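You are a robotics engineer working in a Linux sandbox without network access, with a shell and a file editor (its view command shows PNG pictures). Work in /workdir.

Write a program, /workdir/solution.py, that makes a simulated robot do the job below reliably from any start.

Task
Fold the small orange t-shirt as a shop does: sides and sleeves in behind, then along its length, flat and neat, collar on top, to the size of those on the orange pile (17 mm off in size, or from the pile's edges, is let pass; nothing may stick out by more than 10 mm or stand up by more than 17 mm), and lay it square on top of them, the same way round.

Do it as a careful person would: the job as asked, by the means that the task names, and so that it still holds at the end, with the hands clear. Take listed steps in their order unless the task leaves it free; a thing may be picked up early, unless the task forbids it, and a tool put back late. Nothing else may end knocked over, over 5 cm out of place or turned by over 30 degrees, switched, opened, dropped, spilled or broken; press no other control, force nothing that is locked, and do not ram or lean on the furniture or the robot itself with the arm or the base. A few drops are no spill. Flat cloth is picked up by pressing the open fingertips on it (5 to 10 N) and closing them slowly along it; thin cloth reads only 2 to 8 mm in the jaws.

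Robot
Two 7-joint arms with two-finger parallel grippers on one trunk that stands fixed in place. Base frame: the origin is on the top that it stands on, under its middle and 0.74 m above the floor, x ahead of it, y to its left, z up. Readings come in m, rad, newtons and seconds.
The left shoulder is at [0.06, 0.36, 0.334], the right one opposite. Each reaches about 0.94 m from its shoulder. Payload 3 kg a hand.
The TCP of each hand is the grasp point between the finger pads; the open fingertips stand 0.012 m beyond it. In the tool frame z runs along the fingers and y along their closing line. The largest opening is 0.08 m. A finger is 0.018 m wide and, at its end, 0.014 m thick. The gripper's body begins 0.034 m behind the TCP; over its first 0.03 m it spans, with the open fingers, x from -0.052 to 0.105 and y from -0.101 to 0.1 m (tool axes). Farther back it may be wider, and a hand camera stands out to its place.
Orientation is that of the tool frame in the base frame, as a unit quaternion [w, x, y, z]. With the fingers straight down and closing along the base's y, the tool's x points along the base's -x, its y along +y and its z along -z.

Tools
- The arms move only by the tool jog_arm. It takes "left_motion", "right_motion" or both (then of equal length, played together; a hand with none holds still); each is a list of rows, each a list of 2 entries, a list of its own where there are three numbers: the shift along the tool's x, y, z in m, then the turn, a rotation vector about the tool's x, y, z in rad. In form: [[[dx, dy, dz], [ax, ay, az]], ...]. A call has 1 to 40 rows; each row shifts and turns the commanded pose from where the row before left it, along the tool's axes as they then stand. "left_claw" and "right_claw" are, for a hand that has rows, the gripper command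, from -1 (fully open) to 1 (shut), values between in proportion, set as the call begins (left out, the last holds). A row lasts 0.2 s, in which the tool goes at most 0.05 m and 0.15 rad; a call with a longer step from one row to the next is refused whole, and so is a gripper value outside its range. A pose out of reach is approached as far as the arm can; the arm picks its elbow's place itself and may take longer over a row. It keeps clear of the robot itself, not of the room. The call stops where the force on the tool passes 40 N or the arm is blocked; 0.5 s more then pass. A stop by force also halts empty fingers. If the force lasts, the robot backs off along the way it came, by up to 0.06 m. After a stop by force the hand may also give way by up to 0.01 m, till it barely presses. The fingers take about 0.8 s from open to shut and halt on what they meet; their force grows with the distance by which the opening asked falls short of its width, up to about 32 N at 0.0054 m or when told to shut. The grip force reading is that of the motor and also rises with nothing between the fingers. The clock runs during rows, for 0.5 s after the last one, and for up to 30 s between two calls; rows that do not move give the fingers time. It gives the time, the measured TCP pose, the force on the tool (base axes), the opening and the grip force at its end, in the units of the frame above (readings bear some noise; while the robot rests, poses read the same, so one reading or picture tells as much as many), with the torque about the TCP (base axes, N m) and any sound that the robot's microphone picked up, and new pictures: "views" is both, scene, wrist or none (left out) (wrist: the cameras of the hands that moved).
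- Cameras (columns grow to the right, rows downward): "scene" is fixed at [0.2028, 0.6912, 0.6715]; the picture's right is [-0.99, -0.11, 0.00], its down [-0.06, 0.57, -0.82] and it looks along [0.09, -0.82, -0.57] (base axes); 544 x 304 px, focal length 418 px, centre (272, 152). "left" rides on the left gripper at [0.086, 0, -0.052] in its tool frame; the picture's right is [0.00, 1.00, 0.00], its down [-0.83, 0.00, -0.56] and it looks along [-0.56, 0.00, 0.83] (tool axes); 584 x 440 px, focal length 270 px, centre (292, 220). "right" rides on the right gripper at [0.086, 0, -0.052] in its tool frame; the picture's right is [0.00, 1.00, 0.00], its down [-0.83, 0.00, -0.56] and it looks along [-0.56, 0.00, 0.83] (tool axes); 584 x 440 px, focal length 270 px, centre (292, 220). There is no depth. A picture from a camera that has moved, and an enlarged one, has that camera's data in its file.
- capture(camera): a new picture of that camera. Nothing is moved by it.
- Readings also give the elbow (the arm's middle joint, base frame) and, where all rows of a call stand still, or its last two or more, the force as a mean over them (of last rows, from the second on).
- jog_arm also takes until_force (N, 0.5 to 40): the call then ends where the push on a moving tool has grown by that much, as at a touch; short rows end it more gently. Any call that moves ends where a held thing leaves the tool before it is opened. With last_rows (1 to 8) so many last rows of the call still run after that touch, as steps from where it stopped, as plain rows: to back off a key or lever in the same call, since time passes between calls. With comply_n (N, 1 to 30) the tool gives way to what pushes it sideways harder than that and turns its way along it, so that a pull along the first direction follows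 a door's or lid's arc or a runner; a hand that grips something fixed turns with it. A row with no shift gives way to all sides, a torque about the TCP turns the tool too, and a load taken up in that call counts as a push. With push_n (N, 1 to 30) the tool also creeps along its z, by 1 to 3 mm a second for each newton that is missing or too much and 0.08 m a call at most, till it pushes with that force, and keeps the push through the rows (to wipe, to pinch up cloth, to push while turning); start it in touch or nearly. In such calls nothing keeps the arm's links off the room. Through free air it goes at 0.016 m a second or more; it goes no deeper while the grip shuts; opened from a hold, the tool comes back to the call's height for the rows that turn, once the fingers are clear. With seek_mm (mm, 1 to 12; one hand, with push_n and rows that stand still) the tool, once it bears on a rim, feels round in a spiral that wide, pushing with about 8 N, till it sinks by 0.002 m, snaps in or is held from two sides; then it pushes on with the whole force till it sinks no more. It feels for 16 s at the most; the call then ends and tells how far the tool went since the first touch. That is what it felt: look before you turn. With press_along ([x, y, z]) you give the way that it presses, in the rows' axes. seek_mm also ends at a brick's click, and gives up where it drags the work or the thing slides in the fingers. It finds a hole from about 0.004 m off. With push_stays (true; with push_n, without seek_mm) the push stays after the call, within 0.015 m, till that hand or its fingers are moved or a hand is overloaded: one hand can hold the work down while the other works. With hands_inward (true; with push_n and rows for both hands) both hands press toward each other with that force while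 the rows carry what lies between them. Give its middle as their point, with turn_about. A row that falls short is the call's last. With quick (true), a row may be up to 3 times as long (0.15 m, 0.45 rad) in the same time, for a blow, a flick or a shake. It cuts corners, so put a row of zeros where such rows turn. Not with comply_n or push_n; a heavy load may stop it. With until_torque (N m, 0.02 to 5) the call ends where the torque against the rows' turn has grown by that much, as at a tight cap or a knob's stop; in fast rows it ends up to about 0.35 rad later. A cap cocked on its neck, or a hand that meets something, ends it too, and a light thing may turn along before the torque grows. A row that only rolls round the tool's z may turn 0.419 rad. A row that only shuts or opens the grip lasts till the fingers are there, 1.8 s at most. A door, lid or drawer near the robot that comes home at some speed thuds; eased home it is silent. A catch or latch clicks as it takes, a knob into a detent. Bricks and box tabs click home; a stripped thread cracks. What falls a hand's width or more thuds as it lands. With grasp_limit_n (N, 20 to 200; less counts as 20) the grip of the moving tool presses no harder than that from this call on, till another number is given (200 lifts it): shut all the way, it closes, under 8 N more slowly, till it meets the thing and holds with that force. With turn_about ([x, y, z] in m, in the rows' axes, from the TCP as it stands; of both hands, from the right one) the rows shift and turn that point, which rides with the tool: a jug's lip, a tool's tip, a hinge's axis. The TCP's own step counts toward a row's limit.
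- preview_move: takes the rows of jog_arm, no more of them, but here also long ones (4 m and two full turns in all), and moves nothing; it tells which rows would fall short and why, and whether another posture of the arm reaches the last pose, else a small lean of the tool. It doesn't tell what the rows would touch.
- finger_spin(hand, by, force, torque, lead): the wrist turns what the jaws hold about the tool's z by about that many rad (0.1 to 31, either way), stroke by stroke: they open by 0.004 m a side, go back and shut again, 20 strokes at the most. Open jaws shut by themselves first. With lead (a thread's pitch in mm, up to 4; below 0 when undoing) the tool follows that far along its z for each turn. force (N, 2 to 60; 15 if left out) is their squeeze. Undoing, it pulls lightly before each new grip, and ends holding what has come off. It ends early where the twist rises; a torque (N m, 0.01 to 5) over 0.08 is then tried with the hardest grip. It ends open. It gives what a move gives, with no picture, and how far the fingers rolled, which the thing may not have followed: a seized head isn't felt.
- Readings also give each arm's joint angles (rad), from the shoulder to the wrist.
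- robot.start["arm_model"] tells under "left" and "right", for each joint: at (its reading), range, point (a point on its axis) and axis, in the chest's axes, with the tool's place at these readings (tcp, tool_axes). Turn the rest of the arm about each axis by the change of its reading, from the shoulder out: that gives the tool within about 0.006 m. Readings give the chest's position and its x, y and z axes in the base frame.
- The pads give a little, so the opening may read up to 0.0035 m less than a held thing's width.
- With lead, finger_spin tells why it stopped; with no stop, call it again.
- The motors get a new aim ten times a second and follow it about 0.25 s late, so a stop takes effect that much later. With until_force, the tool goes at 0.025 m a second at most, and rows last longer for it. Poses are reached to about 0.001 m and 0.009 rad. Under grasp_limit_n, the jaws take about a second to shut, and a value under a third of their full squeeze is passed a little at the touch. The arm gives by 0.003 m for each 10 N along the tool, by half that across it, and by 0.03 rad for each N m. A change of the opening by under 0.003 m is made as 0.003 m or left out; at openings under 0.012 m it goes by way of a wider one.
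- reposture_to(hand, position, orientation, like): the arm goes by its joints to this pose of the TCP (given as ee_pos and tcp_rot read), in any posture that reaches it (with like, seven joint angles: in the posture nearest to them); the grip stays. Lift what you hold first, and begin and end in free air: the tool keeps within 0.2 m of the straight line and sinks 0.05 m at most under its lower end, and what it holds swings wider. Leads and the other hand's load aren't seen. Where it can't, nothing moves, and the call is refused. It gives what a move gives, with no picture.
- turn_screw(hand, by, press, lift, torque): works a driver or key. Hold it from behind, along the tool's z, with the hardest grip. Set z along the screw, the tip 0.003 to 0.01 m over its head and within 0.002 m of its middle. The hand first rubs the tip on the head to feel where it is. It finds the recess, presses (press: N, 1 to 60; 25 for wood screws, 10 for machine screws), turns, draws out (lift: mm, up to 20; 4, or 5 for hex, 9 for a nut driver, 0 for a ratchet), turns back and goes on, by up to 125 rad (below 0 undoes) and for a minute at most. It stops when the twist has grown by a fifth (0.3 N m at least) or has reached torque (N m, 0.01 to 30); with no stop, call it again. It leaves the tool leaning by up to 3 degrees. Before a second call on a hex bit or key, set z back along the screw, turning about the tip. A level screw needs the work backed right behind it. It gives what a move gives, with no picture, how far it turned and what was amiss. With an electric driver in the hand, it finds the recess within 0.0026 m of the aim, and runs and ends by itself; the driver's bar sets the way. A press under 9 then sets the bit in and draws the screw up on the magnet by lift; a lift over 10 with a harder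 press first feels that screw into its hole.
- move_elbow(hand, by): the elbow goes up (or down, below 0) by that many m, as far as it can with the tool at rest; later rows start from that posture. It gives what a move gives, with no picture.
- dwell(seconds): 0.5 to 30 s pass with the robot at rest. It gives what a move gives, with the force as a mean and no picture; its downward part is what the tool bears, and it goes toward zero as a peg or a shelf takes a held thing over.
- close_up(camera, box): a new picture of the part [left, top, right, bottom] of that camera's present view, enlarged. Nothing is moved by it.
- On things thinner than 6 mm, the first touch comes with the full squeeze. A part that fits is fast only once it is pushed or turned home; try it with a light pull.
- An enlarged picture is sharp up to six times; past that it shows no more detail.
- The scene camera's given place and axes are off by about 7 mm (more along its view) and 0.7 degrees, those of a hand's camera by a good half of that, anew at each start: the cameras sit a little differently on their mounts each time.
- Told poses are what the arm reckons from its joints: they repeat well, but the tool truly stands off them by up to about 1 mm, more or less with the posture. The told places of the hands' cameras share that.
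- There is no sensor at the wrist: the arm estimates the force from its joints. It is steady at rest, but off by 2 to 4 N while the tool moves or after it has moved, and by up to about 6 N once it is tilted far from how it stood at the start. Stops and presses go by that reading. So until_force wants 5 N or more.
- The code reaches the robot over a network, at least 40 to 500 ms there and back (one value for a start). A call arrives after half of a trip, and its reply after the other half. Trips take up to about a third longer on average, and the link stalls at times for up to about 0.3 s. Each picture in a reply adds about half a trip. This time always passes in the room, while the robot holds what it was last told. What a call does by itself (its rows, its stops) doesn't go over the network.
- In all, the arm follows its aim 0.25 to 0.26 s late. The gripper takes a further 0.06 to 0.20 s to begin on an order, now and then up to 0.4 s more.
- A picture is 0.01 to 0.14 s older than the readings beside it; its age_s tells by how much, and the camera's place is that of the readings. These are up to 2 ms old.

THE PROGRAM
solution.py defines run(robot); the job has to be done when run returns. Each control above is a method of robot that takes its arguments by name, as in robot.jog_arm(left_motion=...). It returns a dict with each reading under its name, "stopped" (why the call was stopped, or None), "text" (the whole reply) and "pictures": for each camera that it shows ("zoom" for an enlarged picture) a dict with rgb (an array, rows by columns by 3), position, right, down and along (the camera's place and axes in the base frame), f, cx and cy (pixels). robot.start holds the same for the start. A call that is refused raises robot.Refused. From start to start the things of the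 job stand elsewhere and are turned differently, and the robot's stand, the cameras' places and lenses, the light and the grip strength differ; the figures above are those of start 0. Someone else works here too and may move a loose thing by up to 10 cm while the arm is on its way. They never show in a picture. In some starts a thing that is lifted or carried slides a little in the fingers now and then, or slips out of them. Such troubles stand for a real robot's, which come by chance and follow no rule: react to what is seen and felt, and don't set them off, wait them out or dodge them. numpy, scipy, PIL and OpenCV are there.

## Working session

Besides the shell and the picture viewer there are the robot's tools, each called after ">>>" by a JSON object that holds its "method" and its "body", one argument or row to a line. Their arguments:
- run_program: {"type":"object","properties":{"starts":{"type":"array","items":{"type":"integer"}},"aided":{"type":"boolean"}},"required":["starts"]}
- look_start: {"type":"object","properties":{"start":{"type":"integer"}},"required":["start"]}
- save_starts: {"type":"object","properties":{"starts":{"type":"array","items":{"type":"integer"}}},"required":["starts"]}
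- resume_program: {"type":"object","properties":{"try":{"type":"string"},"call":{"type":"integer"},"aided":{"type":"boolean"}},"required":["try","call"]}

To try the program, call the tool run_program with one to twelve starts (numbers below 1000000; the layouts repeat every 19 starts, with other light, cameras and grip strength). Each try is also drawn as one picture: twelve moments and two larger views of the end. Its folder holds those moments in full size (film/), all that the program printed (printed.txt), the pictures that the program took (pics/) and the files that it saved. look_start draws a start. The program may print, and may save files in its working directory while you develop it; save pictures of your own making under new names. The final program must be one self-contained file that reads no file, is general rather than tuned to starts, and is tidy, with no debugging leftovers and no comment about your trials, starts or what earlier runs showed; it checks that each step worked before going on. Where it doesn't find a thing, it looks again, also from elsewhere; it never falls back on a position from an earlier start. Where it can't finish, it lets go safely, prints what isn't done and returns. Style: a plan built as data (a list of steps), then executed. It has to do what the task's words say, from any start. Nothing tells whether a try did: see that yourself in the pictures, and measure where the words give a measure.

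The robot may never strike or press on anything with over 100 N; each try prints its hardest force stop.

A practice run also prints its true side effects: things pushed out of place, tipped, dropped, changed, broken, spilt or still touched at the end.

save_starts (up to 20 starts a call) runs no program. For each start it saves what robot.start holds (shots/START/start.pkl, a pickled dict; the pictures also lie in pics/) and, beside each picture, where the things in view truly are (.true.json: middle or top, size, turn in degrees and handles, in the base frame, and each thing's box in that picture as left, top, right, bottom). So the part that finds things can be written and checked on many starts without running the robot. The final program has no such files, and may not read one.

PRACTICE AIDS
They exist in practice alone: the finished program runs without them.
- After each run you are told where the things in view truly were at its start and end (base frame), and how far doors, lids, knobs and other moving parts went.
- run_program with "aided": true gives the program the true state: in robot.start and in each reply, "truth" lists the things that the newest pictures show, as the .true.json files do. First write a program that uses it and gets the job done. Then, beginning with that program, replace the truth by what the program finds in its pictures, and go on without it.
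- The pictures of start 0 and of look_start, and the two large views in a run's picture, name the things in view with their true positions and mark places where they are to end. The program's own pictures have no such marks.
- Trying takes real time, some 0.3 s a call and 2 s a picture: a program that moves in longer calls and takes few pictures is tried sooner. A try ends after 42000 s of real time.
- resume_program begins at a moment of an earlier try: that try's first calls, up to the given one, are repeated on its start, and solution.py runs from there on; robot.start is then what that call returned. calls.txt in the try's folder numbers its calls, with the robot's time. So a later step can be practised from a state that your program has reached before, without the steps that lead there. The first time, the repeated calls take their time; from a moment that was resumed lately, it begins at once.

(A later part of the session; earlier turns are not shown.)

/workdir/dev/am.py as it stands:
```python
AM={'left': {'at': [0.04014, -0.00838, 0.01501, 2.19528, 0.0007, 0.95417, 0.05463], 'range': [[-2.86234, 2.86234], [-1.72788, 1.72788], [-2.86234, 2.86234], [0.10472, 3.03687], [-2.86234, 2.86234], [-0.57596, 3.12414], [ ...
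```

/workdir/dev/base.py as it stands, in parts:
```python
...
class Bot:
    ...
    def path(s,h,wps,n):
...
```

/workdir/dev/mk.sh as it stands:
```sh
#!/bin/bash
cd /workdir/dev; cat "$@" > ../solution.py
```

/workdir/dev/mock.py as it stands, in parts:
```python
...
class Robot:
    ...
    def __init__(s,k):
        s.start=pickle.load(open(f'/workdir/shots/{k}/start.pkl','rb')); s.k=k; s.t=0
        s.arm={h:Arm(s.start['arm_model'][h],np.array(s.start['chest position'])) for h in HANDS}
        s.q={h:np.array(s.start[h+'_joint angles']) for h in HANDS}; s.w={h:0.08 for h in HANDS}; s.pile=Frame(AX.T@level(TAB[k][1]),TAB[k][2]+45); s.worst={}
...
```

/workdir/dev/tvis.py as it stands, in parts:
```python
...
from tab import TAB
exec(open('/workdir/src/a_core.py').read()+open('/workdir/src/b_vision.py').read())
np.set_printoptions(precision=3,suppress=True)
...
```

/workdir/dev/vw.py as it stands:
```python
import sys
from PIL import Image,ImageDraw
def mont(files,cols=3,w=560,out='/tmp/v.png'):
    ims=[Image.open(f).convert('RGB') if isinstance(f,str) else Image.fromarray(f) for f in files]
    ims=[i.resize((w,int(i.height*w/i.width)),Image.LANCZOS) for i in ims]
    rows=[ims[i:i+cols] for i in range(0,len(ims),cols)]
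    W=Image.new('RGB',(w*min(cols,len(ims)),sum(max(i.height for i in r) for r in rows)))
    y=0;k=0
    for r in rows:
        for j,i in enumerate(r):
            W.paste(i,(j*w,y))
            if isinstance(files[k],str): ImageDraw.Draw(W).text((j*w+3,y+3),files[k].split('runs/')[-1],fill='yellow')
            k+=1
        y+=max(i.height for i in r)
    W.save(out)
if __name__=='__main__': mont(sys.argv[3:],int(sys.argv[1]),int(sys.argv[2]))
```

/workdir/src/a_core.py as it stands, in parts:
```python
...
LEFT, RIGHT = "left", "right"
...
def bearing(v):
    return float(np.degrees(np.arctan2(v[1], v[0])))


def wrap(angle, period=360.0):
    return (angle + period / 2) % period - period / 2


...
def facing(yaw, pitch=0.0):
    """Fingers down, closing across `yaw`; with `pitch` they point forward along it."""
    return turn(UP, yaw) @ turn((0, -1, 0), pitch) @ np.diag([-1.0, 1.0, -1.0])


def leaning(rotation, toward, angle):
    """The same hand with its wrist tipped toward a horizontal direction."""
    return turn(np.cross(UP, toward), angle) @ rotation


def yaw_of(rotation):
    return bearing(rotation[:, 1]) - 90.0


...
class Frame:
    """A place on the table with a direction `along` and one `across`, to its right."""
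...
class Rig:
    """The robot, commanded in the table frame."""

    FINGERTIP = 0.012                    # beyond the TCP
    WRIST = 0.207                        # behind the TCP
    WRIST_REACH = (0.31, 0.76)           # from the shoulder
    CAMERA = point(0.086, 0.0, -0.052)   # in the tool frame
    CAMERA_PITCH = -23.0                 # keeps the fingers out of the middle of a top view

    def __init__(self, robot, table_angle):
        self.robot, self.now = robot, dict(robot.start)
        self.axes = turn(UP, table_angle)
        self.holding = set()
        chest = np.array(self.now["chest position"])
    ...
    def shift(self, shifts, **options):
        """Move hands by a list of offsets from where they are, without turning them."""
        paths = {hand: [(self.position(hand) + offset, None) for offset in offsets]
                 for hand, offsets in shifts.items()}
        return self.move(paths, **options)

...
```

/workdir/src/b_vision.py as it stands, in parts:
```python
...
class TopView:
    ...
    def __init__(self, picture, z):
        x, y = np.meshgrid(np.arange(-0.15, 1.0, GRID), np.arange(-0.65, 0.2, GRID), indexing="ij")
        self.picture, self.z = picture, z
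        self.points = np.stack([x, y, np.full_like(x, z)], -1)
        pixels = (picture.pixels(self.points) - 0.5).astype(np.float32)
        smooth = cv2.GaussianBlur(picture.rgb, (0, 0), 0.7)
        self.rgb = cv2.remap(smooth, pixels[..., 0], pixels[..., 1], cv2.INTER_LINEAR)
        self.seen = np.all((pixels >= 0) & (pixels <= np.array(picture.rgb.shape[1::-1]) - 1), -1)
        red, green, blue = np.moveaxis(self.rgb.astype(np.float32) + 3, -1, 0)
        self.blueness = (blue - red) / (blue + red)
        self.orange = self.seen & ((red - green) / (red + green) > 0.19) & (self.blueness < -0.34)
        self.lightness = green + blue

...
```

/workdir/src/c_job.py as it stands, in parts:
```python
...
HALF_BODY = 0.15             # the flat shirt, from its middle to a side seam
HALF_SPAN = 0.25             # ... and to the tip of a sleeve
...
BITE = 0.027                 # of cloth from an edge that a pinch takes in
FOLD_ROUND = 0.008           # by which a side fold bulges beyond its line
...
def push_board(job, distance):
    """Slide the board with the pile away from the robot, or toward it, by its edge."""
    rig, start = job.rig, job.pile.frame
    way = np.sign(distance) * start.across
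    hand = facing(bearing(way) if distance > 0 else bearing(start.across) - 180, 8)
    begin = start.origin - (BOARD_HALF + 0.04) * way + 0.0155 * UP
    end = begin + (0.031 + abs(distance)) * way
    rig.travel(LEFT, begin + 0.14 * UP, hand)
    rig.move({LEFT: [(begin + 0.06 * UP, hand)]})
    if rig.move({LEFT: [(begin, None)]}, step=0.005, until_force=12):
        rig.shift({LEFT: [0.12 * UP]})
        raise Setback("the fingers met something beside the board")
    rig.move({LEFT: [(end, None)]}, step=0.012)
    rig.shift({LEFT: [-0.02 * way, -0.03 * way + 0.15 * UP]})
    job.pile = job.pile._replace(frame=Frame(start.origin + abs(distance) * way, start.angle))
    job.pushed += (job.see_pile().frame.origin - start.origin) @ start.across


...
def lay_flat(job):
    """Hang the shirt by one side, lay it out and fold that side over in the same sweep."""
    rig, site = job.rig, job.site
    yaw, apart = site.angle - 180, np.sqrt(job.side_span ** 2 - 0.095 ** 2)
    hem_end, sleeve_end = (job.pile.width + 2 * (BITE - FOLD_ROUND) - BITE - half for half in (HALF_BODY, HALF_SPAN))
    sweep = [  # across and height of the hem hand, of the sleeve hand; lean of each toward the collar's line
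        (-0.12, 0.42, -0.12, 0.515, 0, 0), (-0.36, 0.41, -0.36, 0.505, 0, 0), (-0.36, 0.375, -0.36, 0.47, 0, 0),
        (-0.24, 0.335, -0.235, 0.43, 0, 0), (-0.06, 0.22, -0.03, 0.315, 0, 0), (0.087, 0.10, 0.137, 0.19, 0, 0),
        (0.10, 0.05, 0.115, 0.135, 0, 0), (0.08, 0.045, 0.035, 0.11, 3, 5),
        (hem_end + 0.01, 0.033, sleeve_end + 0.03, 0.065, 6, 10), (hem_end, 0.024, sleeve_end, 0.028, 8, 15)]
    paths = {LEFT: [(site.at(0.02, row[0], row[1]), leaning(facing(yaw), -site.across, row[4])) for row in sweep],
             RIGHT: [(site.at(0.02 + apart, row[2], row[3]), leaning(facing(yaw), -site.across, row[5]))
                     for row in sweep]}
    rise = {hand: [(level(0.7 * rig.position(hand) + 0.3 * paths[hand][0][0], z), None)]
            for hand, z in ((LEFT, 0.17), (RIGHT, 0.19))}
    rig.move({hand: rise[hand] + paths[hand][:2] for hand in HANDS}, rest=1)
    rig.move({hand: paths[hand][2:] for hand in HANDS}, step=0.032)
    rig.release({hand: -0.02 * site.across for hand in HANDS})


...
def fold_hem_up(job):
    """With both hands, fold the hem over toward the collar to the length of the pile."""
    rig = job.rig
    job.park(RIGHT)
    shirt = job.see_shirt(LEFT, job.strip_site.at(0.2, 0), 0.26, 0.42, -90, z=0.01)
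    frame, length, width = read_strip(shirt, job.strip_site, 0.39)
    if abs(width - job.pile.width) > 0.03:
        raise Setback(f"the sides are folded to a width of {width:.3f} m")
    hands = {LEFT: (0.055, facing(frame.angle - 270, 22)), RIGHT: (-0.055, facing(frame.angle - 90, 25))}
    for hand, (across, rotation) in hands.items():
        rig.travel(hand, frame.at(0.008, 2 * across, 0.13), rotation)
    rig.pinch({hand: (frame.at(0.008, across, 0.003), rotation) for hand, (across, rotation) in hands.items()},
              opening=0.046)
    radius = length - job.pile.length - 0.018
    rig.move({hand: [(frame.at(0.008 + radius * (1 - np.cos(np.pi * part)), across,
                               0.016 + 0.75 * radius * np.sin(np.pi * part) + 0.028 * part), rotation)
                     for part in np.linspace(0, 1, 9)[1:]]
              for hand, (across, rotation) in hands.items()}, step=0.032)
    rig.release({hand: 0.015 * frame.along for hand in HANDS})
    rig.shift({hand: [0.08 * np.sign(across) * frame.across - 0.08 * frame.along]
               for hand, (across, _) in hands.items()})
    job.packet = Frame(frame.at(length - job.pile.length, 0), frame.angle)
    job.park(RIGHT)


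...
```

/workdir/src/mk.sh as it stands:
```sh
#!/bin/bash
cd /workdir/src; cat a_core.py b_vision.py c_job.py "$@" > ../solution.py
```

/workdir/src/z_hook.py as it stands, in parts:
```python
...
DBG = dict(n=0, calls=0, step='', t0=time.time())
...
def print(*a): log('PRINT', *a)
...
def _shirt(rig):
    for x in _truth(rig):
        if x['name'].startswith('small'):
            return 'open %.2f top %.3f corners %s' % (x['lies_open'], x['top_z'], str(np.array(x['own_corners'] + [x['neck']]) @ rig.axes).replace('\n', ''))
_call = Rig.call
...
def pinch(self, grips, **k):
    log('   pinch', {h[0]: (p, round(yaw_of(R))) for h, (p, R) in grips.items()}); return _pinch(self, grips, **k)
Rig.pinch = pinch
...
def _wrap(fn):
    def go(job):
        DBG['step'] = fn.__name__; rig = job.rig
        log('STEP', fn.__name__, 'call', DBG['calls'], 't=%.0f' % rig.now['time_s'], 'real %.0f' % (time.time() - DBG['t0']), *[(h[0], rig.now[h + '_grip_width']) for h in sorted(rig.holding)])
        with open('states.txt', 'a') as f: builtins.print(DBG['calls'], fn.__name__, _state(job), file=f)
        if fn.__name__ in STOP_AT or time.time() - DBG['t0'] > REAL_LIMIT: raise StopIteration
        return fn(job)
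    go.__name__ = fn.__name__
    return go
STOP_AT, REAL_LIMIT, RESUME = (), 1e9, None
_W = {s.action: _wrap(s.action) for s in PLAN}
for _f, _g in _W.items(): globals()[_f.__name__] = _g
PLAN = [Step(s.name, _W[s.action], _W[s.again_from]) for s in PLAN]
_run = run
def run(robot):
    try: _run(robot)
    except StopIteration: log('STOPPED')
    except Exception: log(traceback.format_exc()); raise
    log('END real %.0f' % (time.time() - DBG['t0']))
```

```bash
cd /workdir; cat dev/am.py | cut -c1-300; python3 - <<'E'
s=open('src/c_job.py').read()
s=s.replace("""    hand = facing(bearing(way) if distance > 0 else bearing(start.across) - 180, 8)
""","""    hand = leaning(facing(start.angle + 90), -way, 8)
""")
s=s.replace("hands = {LEFT: (0.055, facing(frame.angle - 270, 22)), RIGHT: (-0.055, facing(frame.angle - 90, 25))}",
"hands = {LEFT: (0.057, facing(frame.angle - 270, 13)), RIGHT: (-0.057, facing(frame.angle - 90, 25))}")
s=s.replace("(job.pile.width + 2 * (BITE - FOLD_ROUND) - BITE - half for half in (HALF_BODY, HALF_SPAN))","(job.pile.width - 2 * FOLD_ROUND - (half - BITE) for half in (HALF_BODY, HALF_SPAN))")
open('src/c_job.py','w').write(s)
s=open('src/a_core.py').read()
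s=s.replace("WRIST_REACH = (0.31, 0.76) ","WRIST_REACH = (0.325, 0.76)")
open('src/a_core.py','w').write(s)
s=open('src/z_hook.py').read()
s=s.replace("round(yaw_of(R))","round(wrap(yaw_of(R)))")
s=s.replace("""        DBG['step'] = fn.__name__; rig = job.rig
""","""        DBG['step'] = fn.__name__; rig = job.rig
        if RESUME and not DBG.get('resumed'):
            if fn.__name__ != RESUME[1]: return None
            DBG['resumed'] = True; DBG['calls'] = RESUME[0]
            def dec(v):
                if isinstance(v, tuple) and v[0] == 'Frame': return Frame(v[1], v[2])
                if isinstance(v, tuple): return globals()[v[0]](*map(dec, v[1:]))
                return np.array(v) if isinstance(v, list) else v
            st = dict(RESUME[2]); rig.holding = set(st.pop('holding'))
            for k, v in st.items(): setattr(job, k, dec(v))
""")
s=s.replace("""def run(robot):
    try""","""def run(robot):
    if RESUME: robot.start['arm_model'] = AM
    try""")
open('src/z_hook.py','w').write(s)
E
cat > dev/res.py <<'E'
"usage: res.py run_dir call [stop_step ...]  -> dev build that resumes at that call"
import sys,os,subprocess
d,call=sys.argv[1],sys.argv[2]
line=[l for l in open(f'/workdir/runs/{d}/states.txt') if l.split()[0]==call.split(':')[0] and (':' not in call or l.split()[1]==call.split(':')[1])][-1]
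n,step,state=line.strip().split(' ',2)
state=state.replace('np.float64','float').replace('np.float32','float')
open('/tmp/res_tail.py','w').write('\n'+open('/workdir/dev/am.py').read()+f'\nRESUME=({n},{step!r},{state})\nSTOP_AT={tuple(sys.argv[3:])!r}\n')
subprocess.run(['/workdir/src/mk.sh','z_hook.py','/tmp/res_tail.py']); print(n,step)
E
cd src; ./mk.sh z_hook.py; cd ..; python3 dev/mock.py 0 18 5 3 15 2 9 17 | cut -c1-200
```

```text
AM={'left': {'at': [0.04014, -0.00838, 0.01501, 2.19528, 0.0007, 0.95417, 0.05463], 'range': [[-2.86234, 2.86234], [-1.72788, 1.72788], [-2.86234, 2.86234], [0.10472, 3.03687], [-2.86234, 2.86234], [-0.57596, 3.12414], [-3.64774, 2.07694]], 'point': [[0.06, 0.36, 0.0], [0.06, 0.36, 0.0], [0.0573, 0.
0 t=267
    ('lay_flat', 'rpole') (0.017, 58, [0.21, 0.04, 0.19], [0.97, 0.22, 0.5, 2.22, -0.15, 0.74, 1.08])
    ('fold_hem_up', 'arms') (0.006, 80, [0.44, -0.3, 0.07], [0.66, 0.7, 0.04, 1.76, 0.57, 0.82, -2.09])
    ('fold_hem_up', 'llim') (-0.038, 88, [0.21, -0.11, 0.17], [0.98, -0.43, 0.1, 3.07, -0.08, 0.28, 0.36])
    ('return_board', 'llim') (-0.038, 90, [0.21, -0.11, 0.17], [0.98, -0.43, 0.1, 3.07, -0.08, 0.28, 0.36])
18 t=269
    ('fold_hem_up', 'arms') (0.006, 196, [0.41, -0.35, 0.07], [0.58, 0.66, 0.04, 1.83, 0.56, 0.82, -2.16])
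5 t=218
    ('fold_hem_up', 'arms') (0.006, 302, [0.41, -0.35, 0.07], [0.58, 0.66, 0.04, 1.82, 0.56, 0.82, -2.16])
3 t=265
    ('fold_hem_up', 'arms') (0.006, 409, [0.41, -0.35, 0.07], [0.58, 0.66, 0.04, 1.83, 0.56, 0.82, -2.16])
15 t=219
    ('lay_flat', 'rpole') (0.016, 493, [0.21, 0.05, 0.19], [0.97, 0.23, 0.5, 2.21, -0.16, 0.74, 1.09])
    ('fold_hem_up', 'arms') (0.006, 515, [0.44, -0.29, 0.07], [0.67, 0.7, 0.04, 1.75, 0.58, 0.82, -2.08])
    ('fold_hem_up', 'llim') (-0.185, 522, [0.14, -0.18, 0.17], [0.2, 0.53, 1.29, 2.31, 2.11, -0.76, -1.72])
    ('fold_hem_up', 'lpole') (0.016, 521, [0.14, -0.18, 0.04], [0.54, 0.7, 0.89, 2.41, 1.58, -0.62, -1.19])
    ('return_board', 'llim') (0.011, 525, [0.22, -0.1, 0.17], [-0.52, 0.33, 1.86, 2.65, 2.25, -0.57, -1.84])
2 t=219
    ('fold_hem_up', 'arms') (0.006, 612, [0.41, -0.35, 0.07], [0.58, 0.66, 0.04, 1.83, 0.56, 0.82, -2.16])
9 t=264
    ('fold_hem_up', 'arms') (0.006, 719, [0.41, -0.35, 0.07], [0.58, 0.66, 0.04, 1.83, 0.56, 0.82, -2.16])
17 t=264
    ('fold_hem_up', 'arms') (0.006, 835, [0.41, -0.35, 0.07], [0.58, 0.66, 0.04, 1.82, 0.56, 0.82, -2.16])
```

```bash
cd /workdir; python3 - <<'E'
s=open('src/c_job.py').read()
s=s.replace("""    rig.shift({hand: [0.08 * np.sign(across) * frame.across - 0.08 * frame.along]
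               for hand, (across, _) in hands.items()})
""","""    rig.shift({LEFT: [-0.12 * frame.along], RIGHT: [-0.06 * frame.along - 0.1 * frame.across]})
""")
open('src/c_job.py','w').write(s)
E
cat > /tmp/lim.py <<'E'

REAL_LIMIT=2700
E
cd src; ./mk.sh z_hook.py /tmp/lim.py; cd ..; python3 dev/mock.py 0 15 7 | cut -c1-200
```

```text
0 t=267
    ('lay_flat', 'rpole') (0.017, 58, [0.21, 0.04, 0.19], [0.97, 0.22, 0.5, 2.22, -0.15, 0.74, 1.08])
    ('fold_hem_up', 'arms') (0.006, 80, [0.44, -0.3, 0.07], [0.66, 0.7, 0.04, 1.76, 0.57, 0.82, -2.09])
15 t=219
    ('lay_flat', 'rpole') (0.016, 164, [0.21, 0.05, 0.19], [0.97, 0.23, 0.5, 2.21, -0.16, 0.74, 1.09])
    ('fold_hem_up', 'arms') (0.006, 186, [0.44, -0.29, 0.07], [0.67, 0.7, 0.04, 1.75, 0.58, 0.82, -2.08])
    ('fold_hem_up', 'llim') (-0.185, 193, [0.14, -0.18, 0.17], [0.2, 0.53, 1.29, 2.31, 2.11, -0.76, -1.72])
    ('fold_hem_up', 'lpole') (0.016, 192, [0.14, -0.18, 0.04], [0.54, 0.7, 0.89, 2.41, 1.58, -0.62, -1.19])
    ('return_board', 'llim') (-0.097, 196, [0.26, -0.18, 0.17], [-0.29, 0.49, 1.46, 2.43, 2.14, -0.67, -2.01])
7 t=265
    ('lay_flat', 'rpole') (0.014, 271, [0.21, 0.05, 0.19], [0.98, 0.23, 0.5, 2.2, -0.16, 0.74, 1.1])
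    ('fold_hem_up', 'arms') (0.006, 293, [0.44, -0.29, 0.07], [0.68, 0.71, 0.04, 1.74, 0.58, 0.82, -2.07])
```

>>> {"method": "run_program", "body": {
  "starts": [0,2,3,5,15,18],
  "aided": true
}}

```text
start 0: the program ran to its end; ended at 286 s after 144 calls; force stops 0; side effects: none; picture: runs/022_start0/film.png
truly, at the start (base frame, m): small orange t-shirt middle [0.178, 0.033, 0.022], its own corners (two of the hem, then the upper outer ends) [[0.227, 0.007, 0.003], [0.171, 0.033, 0.002], [0.208, 0.097, 0.001], [0.114, -0.072, 0.002]], the middle of its top edge [0.122, 0.048, 0.002], 22% lying open; folded orange t-shirt middle [0.448, 0.304, 0.037], turned 57.0 degrees; folded orange t-shirt middle [0.432, 0.303, 0.016], turned 54.0 degrees; shirt board middle [0.441, 0.303, 0.003], turned 55.0 degrees
truly, at the end (base frame, m): small orange t-shirt middle [0.468, 0.302, 0.065], its own corners (two of the hem, then the upper outer ends) [[0.344, 0.3, 0.056], [0.423, 0.443, 0.036], [0.442, 0.309, 0.062], [0.499, 0.331, 0.065]], the middle of its top edge [0.376, 0.347, 0.05], 27% lying open; folded orange t-shirt middle [0.455, 0.304, 0.037], turned 61.0 degrees; folded orange t-shirt middle [0.439, 0.302, 0.016], turned 58.0 degrees; shirt board middle [0.448, 0.303, 0.003], turned 60.0 degrees

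start 2: the program ran to its end; ended at 381 s after 164 calls; force stops 0; side effects: none; picture: runs/022_start2/film.png
truly, at the start (base frame, m): small orange t-shirt middle [0.333, 0.108, 0.022], its own corners (two of the hem, then the upper outer ends) [[0.388, 0.105, 0.003], [0.326, 0.104, 0.002], [0.332, 0.178, 0.001], [0.319, -0.015, 0.001]], the middle of its top edge [0.276, 0.097, 0.002], 22% lying open; folded orange t-shirt middle [0.67, 0.362, 0.037], turned 23.0 degrees; folded orange t-shirt middle [0.661, 0.365, 0.016], turned 20.0 degrees; shirt board middle [0.664, 0.365, 0.003], turned 22.0 degrees
truly, at the end (base frame, m): small orange t-shirt middle [0.295, 0.032, 0.007], its own corners (two of the hem, then the upper outer ends) [[0.434, 0.233, 0.005], [0.519, 0.017, 0.002], [0.327, -0.184, 0.006], [0.204, -0.027, 0.022]], the middle of its top edge [0.136, -0.035, 0.002], 71% lying open; folded orange t-shirt middle [0.67, 0.362, 0.037], turned 23.0 degrees; folded orange t-shirt middle [0.661, 0.365, 0.016], turned 20.0 degrees; shirt board middle [0.664, 0.365, 0.003], turned 22.0 degrees

start 3: the program ran to its end; ended at 374 s after 157 calls; force stops 1, the hardest at 55 N; side effects: kt board was pushed out of place; picture: runs/022_start3/film.png
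truly, at the start (base frame, m): small orange t-shirt middle [0.41, 0.063, 0.022], its own corners (two of the hem, then the upper outer ends) [[0.465, 0.068, 0.003], [0.404, 0.059, 0.002], [0.401, 0.133, 0.001], [0.411, -0.06, 0.002]], the middle of its top edge [0.355, 0.046, 0.002], 21% lying open; folded orange t-shirt middle [0.593, 0.224, 0.037], turned 37.0 degrees; folded orange t-shirt middle [0.588, 0.234, 0.016], turned 35.0 degrees; shirt board middle [0.586, 0.225, 0.003], turned 36.0 degrees
truly, at the end (base frame, m): small orange t-shirt middle [0.306, 0.029, 0.008], its own corners (two of the hem, then the upper outer ends) [[0.439, 0.209, 0.007], [0.544, 0.022, 0.002], [0.351, -0.178, 0.003], [0.233, -0.016, 0.018]], the middle of its top edge [0.22, 0.012, 0.002], 66% lying open; folded orange t-shirt middle [0.643, 0.27, 0.037], turned 40.0 degrees; folded orange t-shirt middle [0.638, 0.279, 0.016], turned 37.0 degrees; shirt board middle [0.636, 0.271, 0.003], turned 38.0 degrees

start 5: the program ran to its end; ended at 344 s after 166 calls; force stops 0; side effects: none; picture: runs/022_start5/film.png
truly, at the start (base frame, m): small orange t-shirt middle [0.418, 0.038, 0.022], its own corners (two of the hem, then the upper outer ends) [[0.462, 0.005, 0.003], [0.411, 0.039, 0.002], [0.456, 0.097, 0.001], [0.337, -0.055, 0.002]], the middle of its top edge [0.365, 0.062, 0.002], 22% lying open; folded orange t-shirt middle [0.731, 0.302, 0.037], turned 65.0 degrees; folded orange t-shirt middle [0.719, 0.302, 0.016], turned 63.0 degrees; shirt board middle [0.725, 0.3, 0.003], turned 64.0 degrees
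truly, at the end (base frame, m): small orange t-shirt middle [0.402, 0.073, 0.013], its own corners (two of the hem, then the upper outer ends) [[0.527, -0.031, 0.001], [0.579, 0.041, 0.003], [0.348, 0.122, 0.001], [0.273, -0.05, 0.017]], the middle of its top edge [0.39, 0.166, 0.057], 47% lying open

start 15: the program ran to its end; ended at 354 s after 161 calls; force stops 0; side effects: kt tee is still touched; picture: runs/022_start15/film.png
truly, at the start (base frame, m): small orange t-shirt middle [0.289, 0.151, 0.022], its own corners (two of the hem, then the upper outer ends) [[0.342, 0.134, 0.003], [0.282, 0.149, 0.002], [0.307, 0.219, 0.001], [0.244, 0.036, 0.002]], the middle of its top edge [0.232, 0.156, 0.002], 22% lying open; folded orange t-shirt middle [0.561, 0.423, 0.037], turned 66.0 degrees; folded orange t-shirt middle [0.549, 0.423, 0.016], turned 63.0 degrees; shirt board middle [0.554, 0.421, 0.003], turned 65.0 degrees
truly, at the end (base frame, m): small orange t-shirt middle [0.498, 0.12, 0.009], its own corners (two of the hem, then the upper outer ends) [[0.371, 0.289, 0.106], [0.369, 0.1, 0.002], [0.579, 0.01, -0.024], [0.372, 0.02, 0.002]], the middle of its top edge [0.546, 0.02, -0.021], 40% lying open; folded orange t-shirt middle [0.561, 0.423, 0.037], turned 66.0 degrees; folded orange t-shirt middle [0.549, 0.423, 0.016], turned 63.0 degrees; shirt board middle [0.554, 0.421, 0.003], turned 65.0 degrees

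start 18: the program ran to its end; ended at 406 s after 198 calls; force stops 6, the hardest at 89 N; side effects: kt board was pushed out of place; kt tee is still touched; picture: runs/022_start18/film.png
truly, at the start (base frame, m): small orange t-shirt middle [0.213, -0.051, 0.022], its own corners (two of the hem, then the upper outer ends) [[0.262, -0.078, 0.003], [0.206, -0.051, 0.002], [0.243, 0.012, 0.001], [0.147, -0.155, 0.002]], the middle of its top edge [0.157, -0.035, 0.002], 22% lying open; folded orange t-shirt middle [0.422, 0.192, 0.037], turned 57.0 degrees; shirt board middle [0.415, 0.191, 0.003], turned 56.0 degrees
truly, at the end (base frame, m): small orange t-shirt middle [0.376, 0.184, 0.044], its own corners (two of the hem, then the upper outer ends) [[0.319, 0.178, 0.002], [0.327, 0.321, 0.142], [0.356, 0.271, 0.001], [0.284, -0.012, 0.001]], the middle of its top edge [0.434, 0.099, 0.002], 37% lying open; folded orange t-shirt middle [0.54, 0.381, 0.037], turned 59.0 degrees; folded orange t-shirt middle [0.524, 0.38, 0.016], turned 57.0 degrees; shirt board middle [0.534, 0.38, 0.003], turned 58.0 degrees
```

```bash
cd /workdir/runs; cat 022_start0/log.txt | cut -c1-250
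```

```text
STEP survey call 0 t=0 real 0
   pic 01_survey open 0.22 top 0.065 corners [[ 0.165 -0.156  0.003] [ 0.144 -0.098  0.002] [ 0.216 -0.078  0.001] [ 0.03  -0.132  0.002] [ 0.12  -0.052  0.002]]
STEP pick_up call 5 t=7 real 10
   pic 02_pick_up open 0.22 top 0.065 corners [[ 0.165 -0.156  0.003] [ 0.144 -0.098  0.002] [ 0.216 -0.078  0.001] [ 0.03  -0.132  0.002] [ 0.12  -0.052  0.002]]
   pinch {'r': (array([ 0.201, -0.03 ,  0.003]), -43)}
   touch 11 ('r', array([ 0.202, -0.03 ,  0.024]), 0.0025, [0.6, 0.0, 5.8]) gap 0.433
STEP make_room call 12 t=20 real 110 ('r', 0.0025)
   pic 03_make_room open 0.10 top 0.533 corners [[ 0.086 -0.221  0.15 ] [ 0.185 -0.262  0.21 ] [ 0.152 -0.213  0.421] [ 0.101 -0.2    0.326] [ 0.095 -0.206  0.457]]
   touch 17 ('l', array([ 0.383, -0.142,  0.015]), 0.08, [0.1, 0.6, 2.4]) gap 0.280
   pic 04_make_room open 0.10 top 0.533 corners [[ 0.088 -0.217  0.15 ] [ 0.187 -0.261  0.211] [ 0.153 -0.212  0.421] [ 0.103 -0.197  0.326] [ 0.095 -0.205  0.457]]
STEP draw_out_right call 22 t=40 real 270 ('r', 0.0025)
STEP take_first_corner call 29 t=54 real 381
   pic 05_take_first_corner open 0.30 top 0.058 corners [[ 0.257 -0.148  0.002] [ 0.281 -0.235  0.005] [ 0.163 -0.269  0.024] [ 0.142 -0.211  0.022] [ 0.088 -0.274  0.022]]
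   pinch {'l': (array([ 0.247, -0.161,  0.   ]), -49)}
   touch 35 ('l', array([ 0.247, -0.162,  0.015]), 0.0043, [-0.5, -2.5, 6.0]) gap 0.488
STEP draw_out_left call 35 t=66 real 476 ('l', 0.0043)
STEP take_opposite_corner call 38 t=74 real 542 ('l', 0.0043)
   pic 06_take_opposite_corner open 0.31 top 0.201 corners [[ 0.472 -0.062  0.187] [ 0.444 -0.117  0.002] [ 0.163 -0.29   0.011] [ 0.287 -0.187  0.024] [ 0.278 -0.168  0.001]]
   pinch {'r': (array([ 0.172, -0.29 ,  0.   ]), -51)}
   touch 44 ('r', array([ 0.174, -0.29 ,  0.017]), 0.0032, [0.8, 2.8, 5.8]) gap 0.375
STEP lay_doubled call 44 t=82 real 612 ('l', 0.0043) ('r', 0.0032)
   touch 46 ('r', array([ 0.272, -0.495,  0.381]), 0.003, [-1.2, 2.0, 0.2]) gap 0.450
STEP take_other_sleeve call 51 t=98 real 737 ('l', 0.004)
   pic 07_take_other_sleeve open 0.52 top 0.123 corners [[ 0.476 -0.059  0.108] [ 0.373 -0.196  0.002] [ 0.436 -0.328  0.045] [ 0.193 -0.152  0.008] [ 0.314 -0.365 -0.023]]
   pinch {'r': (array([ 0.196, -0.145,  0.   ]), 57)}
   touch 57 ('r', array([ 0.197, -0.144,  0.015]), 0.002, [-0.1, 1.7, 4.6]) gap 0.287
STEP lay_flat call 57 t=104 real 787 ('l', 0.004) ('r', 0.002)
STEP take_free_side call 62 t=121 real 905
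   pic 08_take_free_side open 0.77 top 0.031 corners [[ 0.453 -0.134  0.014] [ 0.436 -0.328  0.002] [ 0.094 -0.34   0.008] [ 0.153 -0.139  0.013] [ 0.067 -0.084  0.002]]
   flat [ 0.468 -0.182  0.   ] 165.5 [-0.001 -0.151] [ 0.323 -0.259] its length is off
   pinch {'l': (array([ 0.415, -0.317,  0.   ]), -15), 'r': (array([ 0.098, -0.346,  0.   ]), -15)}
   touch 71 ('l', array([ 0.415, -0.317,  0.015]), 0.003, [-0.9, 2.4, 6.6]) ('r', array([ 0.099, -0.345,  0.015]), 0.0025, [-0.2, 2.6, 5.4]) gap 0.318
PRINT Laying the shirt anew: its length is off
STEP lay_flat call 71 t=136 real 942 ('l', 0.003) ('r', 0.0025)
STEP take_free_side call 76 t=152 real 1043
   pic 09_take_free_side open 0.70 top 0.049 corners [[ 0.419 -0.332  0.009] [ 0.461 -0.144  0.006] [ 0.117 -0.141  0.016] [ 0.098 -0.334  0.004] [ 0.125 -0.091  0.002]]
   flat [ 0.456 -0.179  0.   ] 165.9 [ 0.002 -0.159] [ 0.31  -0.252] it lies face up
   pinch {'l': (array([ 0.4  , -0.321,  0.   ]), -14), 'r': (array([ 0.102, -0.342,  0.   ]), -14)}
   touch 85 ('l', array([ 0.4  , -0.322,  0.015]), 0.0027, [-0.8, -1.3, 6.1]) ('r', array([ 0.101, -0.342,  0.015]), 0.003, [1.6, 0.7, 1.1]) gap 0.300
PRINT Laying the shirt anew: it lies face up
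STEP lay_flat call 85 t=167 real 1078 ('l', 0.0027) ('r', 0.003)
STEP take_free_side call 90 t=183 real 1185
   pic 10_take_free_side open 0.72 top 0.041 corners [[ 0.455 -0.151  0.007] [ 0.414 -0.328  0.002] [ 0.073 -0.326  0.001] [ 0.142 -0.139  0.011] [ 0.071 -0.07   0.002]]
   flat [ 0.453 -0.174  0.   ] 167.1 [ 0.012 -0.165] [ 0.332 -0.241] 
   pinch {'l': (array([ 0.389, -0.322,  0.   ]), -13), 'r': (array([ 0.083, -0.329,  0.   ]), -13)}
   touch 99 ('l', array([ 0.389, -0.322,  0.015]), 0.0025, [-1.5, 0.4, 6.5]) ('r', array([ 0.082, -0.329,  0.016]), 0.0022, [-0.4, 1.4, 4.6]) gap 0.307
STEP fold_second_side call 99 t=198 real 1213 ('l', 0.0025) ('r', 0.0022)
STEP fold_hem_up call 103 t=207 real 1265
   pic 11_fold_hem_up open 0.52 top 0.038 corners [[ 0.445 -0.216  0.007] [ 0.433 -0.262  0.016] [ 0.116 -0.187  0.02 ] [ 0.127 -0.237  0.007] [ 0.043 -0.182  0.004]]
   strip [ 0.446 -0.24   0.   ] 175.1 [0.424 0.187]
   pinch {'l': (array([ 0.443, -0.182,  0.003]), -95), 'r': (array([ 0.433, -0.296,  0.003]), 85)}
   touch 112 ('l', array([ 0.443, -0.183,  0.018]), 0.0047, [-2.4, 0.8, 4.1]) ('r', array([ 0.434, -0.294,  0.018]), 0.0037, [-0.8, 3.0, 7.2]) gap 0.112
STEP return_board call 118 t=237 real 1411
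   pic 12_return_board open 0.27 top 0.038 corners [[ 0.024 -0.18   0.014] [ 0.016 -0.231  0.002] [ 0.127 -0.194  0.016] [ 0.142 -0.243  0.007] [ 0.059 -0.19   0.002]]
   touch 123 ('l', array([ 0.827, -0.037,  0.016]), 0.08, [0.8, 1.8, 1.7]) gap 0.975
   pic 13_return_board open 0.27 top 0.038 corners [[ 0.024 -0.18   0.014] [ 0.016 -0.231  0.002] [ 0.127 -0.194  0.016] [ 0.142 -0.243  0.007] [ 0.059 -0.19   0.002]]
   pic 14_return_board open 0.27 top 0.038 corners [[ 0.024 -0.18   0.014] [ 0.016 -0.231  0.002] [ 0.127 -0.194  0.016] [ 0.142 -0.243  0.007] [ 0.059 -0.19   0.002]]
STEP lay_on_pile call 129 t=259 real 1445
   pic 15_lay_on_pile open 0.27 top 0.038 corners [[ 0.024 -0.18   0.014] [ 0.016 -0.231  0.002] [ 0.127 -0.194  0.016] [ 0.142 -0.243  0.007] [ 0.059 -0.19   0.002]]
   strip [ 0.231 -0.216  0.   ] 178.1 [0.214 0.194]
PRINT The folded shirt measures 0.214 by 0.194 m.
   pinch {'l': (array([ 0.221, -0.215,  0.006]), -92)}
   touch 136 ('l', array([ 0.221, -0.216,  0.021]), 0.004, [-2.9, -0.9, 5.5]) gap 0.428
STEP check_pile call 141 t=282 real 1714
   pic 16_check_pile open 0.27 top 0.111 corners [[ 0.455 -0.031  0.056] [ 0.612  0.014  0.036] [ 0.531 -0.094  0.062] [ 0.587 -0.119  0.065] [ 0.511 -0.021  0.05 ]]
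PRINT The shirt is folded and lies on the pile.
END real 1720
```

View /workdir/runs/022_start0/film.png

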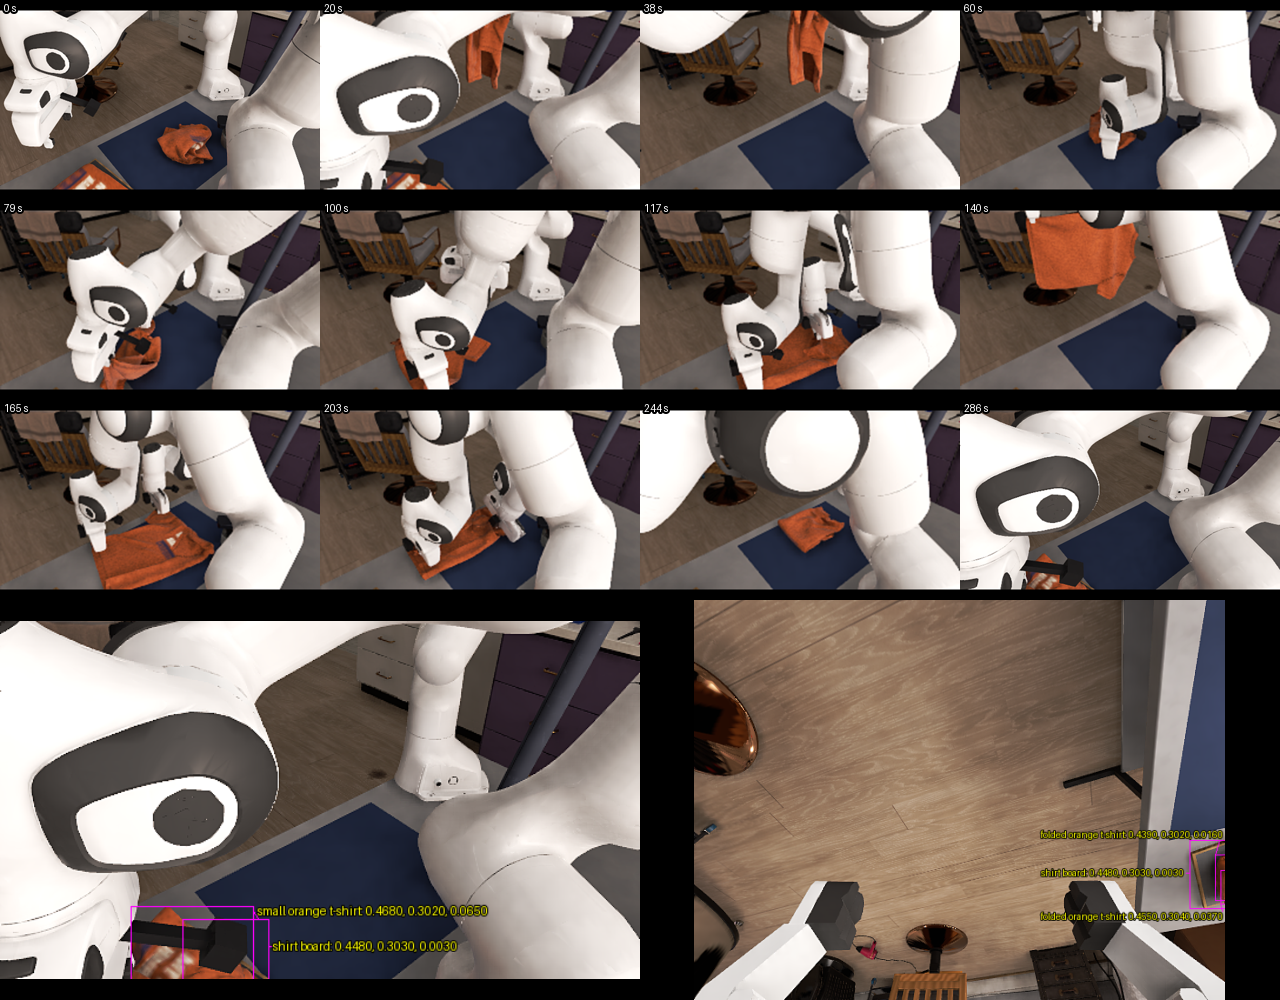

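```bash
cd /workdir; cat > dev/v2.py <<'E'
"v2.py cols px [o cx cy half z] files : raw pictures, or ortho views in the table frame (x up, y left)"
import sys,pickle,numpy as np,cv2; sys.path.insert(0,'/workdir/dev')
from vw import mont
def proj(p,P):
    d=np.asarray(P,float)-np.array(p['position']); z=np.maximum(d@np.array(p['along']),1e-3)
    return np.stack([p['cx']+p['f']*(d@np.array(p['right']))/z,p['cy']+p['f']*(d@np.array(p['down']))/z],-1)
COL=[(0,255,0),(0,255,0),(0,255,255),(0,255,255),(255,0,255)]
def shirt(d):
    t=d.get('truth') or []
    t=t['things'] if isinstance(t,dict) else t
    t=[x for x in t if x['name'].startswith('small')]
    return np.array(t[0]['own_corners']+[t[0]['neck']]) if t else np.zeros((0,3))
def label(o,f): cv2.putText(o,f.split('runs/')[-1][:-4].replace('start','s'),(3,o.shape[0]-6),0,0.5,(255,255,0),1); return o
def raw(f):
    d=pickle.load(open(f,'rb')); p=d['pic']; o=p['rgb'].copy()
    for k,uv in enumerate(proj(p,shirt(d))): cv2.circle(o,tuple(int(x) for x in np.clip(uv,-99,999)),4,COL[k],1)
    return label(o,f)
def orth(f,cx,cy,half,z,px):
    d=pickle.load(open(f,'rb')); p=d['pic']; res=2*half/px; x1,y1=cx+half,cy+half
    X,Y=np.meshgrid(x1-res*np.arange(px),y1-res*np.arange(px),indexing='ij')
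    uv=(proj(p,np.stack([X,Y,np.full_like(X,z)],-1)@d['axes'].T)-0.5).astype(np.float32)
    o=cv2.remap(p['rgb'],uv[...,0],uv[...,1],cv2.INTER_LINEAR); g=o.copy()
    st=0.05 if half<0.22 else 0.1
    for x in np.arange(-0.8,1,st):
        r=int(round((x1-x)/res)); cv2.line(g,(0,r),(2000,r),(0,255,0),1); r=int(round((y1-x)/res)); cv2.line(g,(r,0),(r,2000),(0,255,0),1)
    o=cv2.addWeighted(o,0.85,g,0.15,0)
    for x in np.arange(-0.8,1,0.1):
        cv2.putText(o,'%.1f'%x,(0,int((x1-x)/res)),0,0.35,(0,255,255)); cv2.putText(o,'%.1f'%x,(int((y1-x)/res),10),0,0.35,(0,255,255))
    for k,q in enumerate(shirt(d)@d['axes']): cv2.circle(o,(int((y1-q[1])/res),int((x1-q[0])/res)),4,COL[k],1)
    return label(o,f)
if __name__=='__main__':
    a=sys.argv; cols,px=int(a[1]),int(a[2])
    ims=[orth(f,*map(float,a[4:8]),px) for f in a[8:]] if a[3]=='o' else [raw(f) for f in a[3:]]
    mont(ims,cols,px)
E
python3 dev/v2.py 3 520 runs/022_start0/{05,06,07,08,09,10,11,15,16}*.pkl
```

```text
(no output)
```

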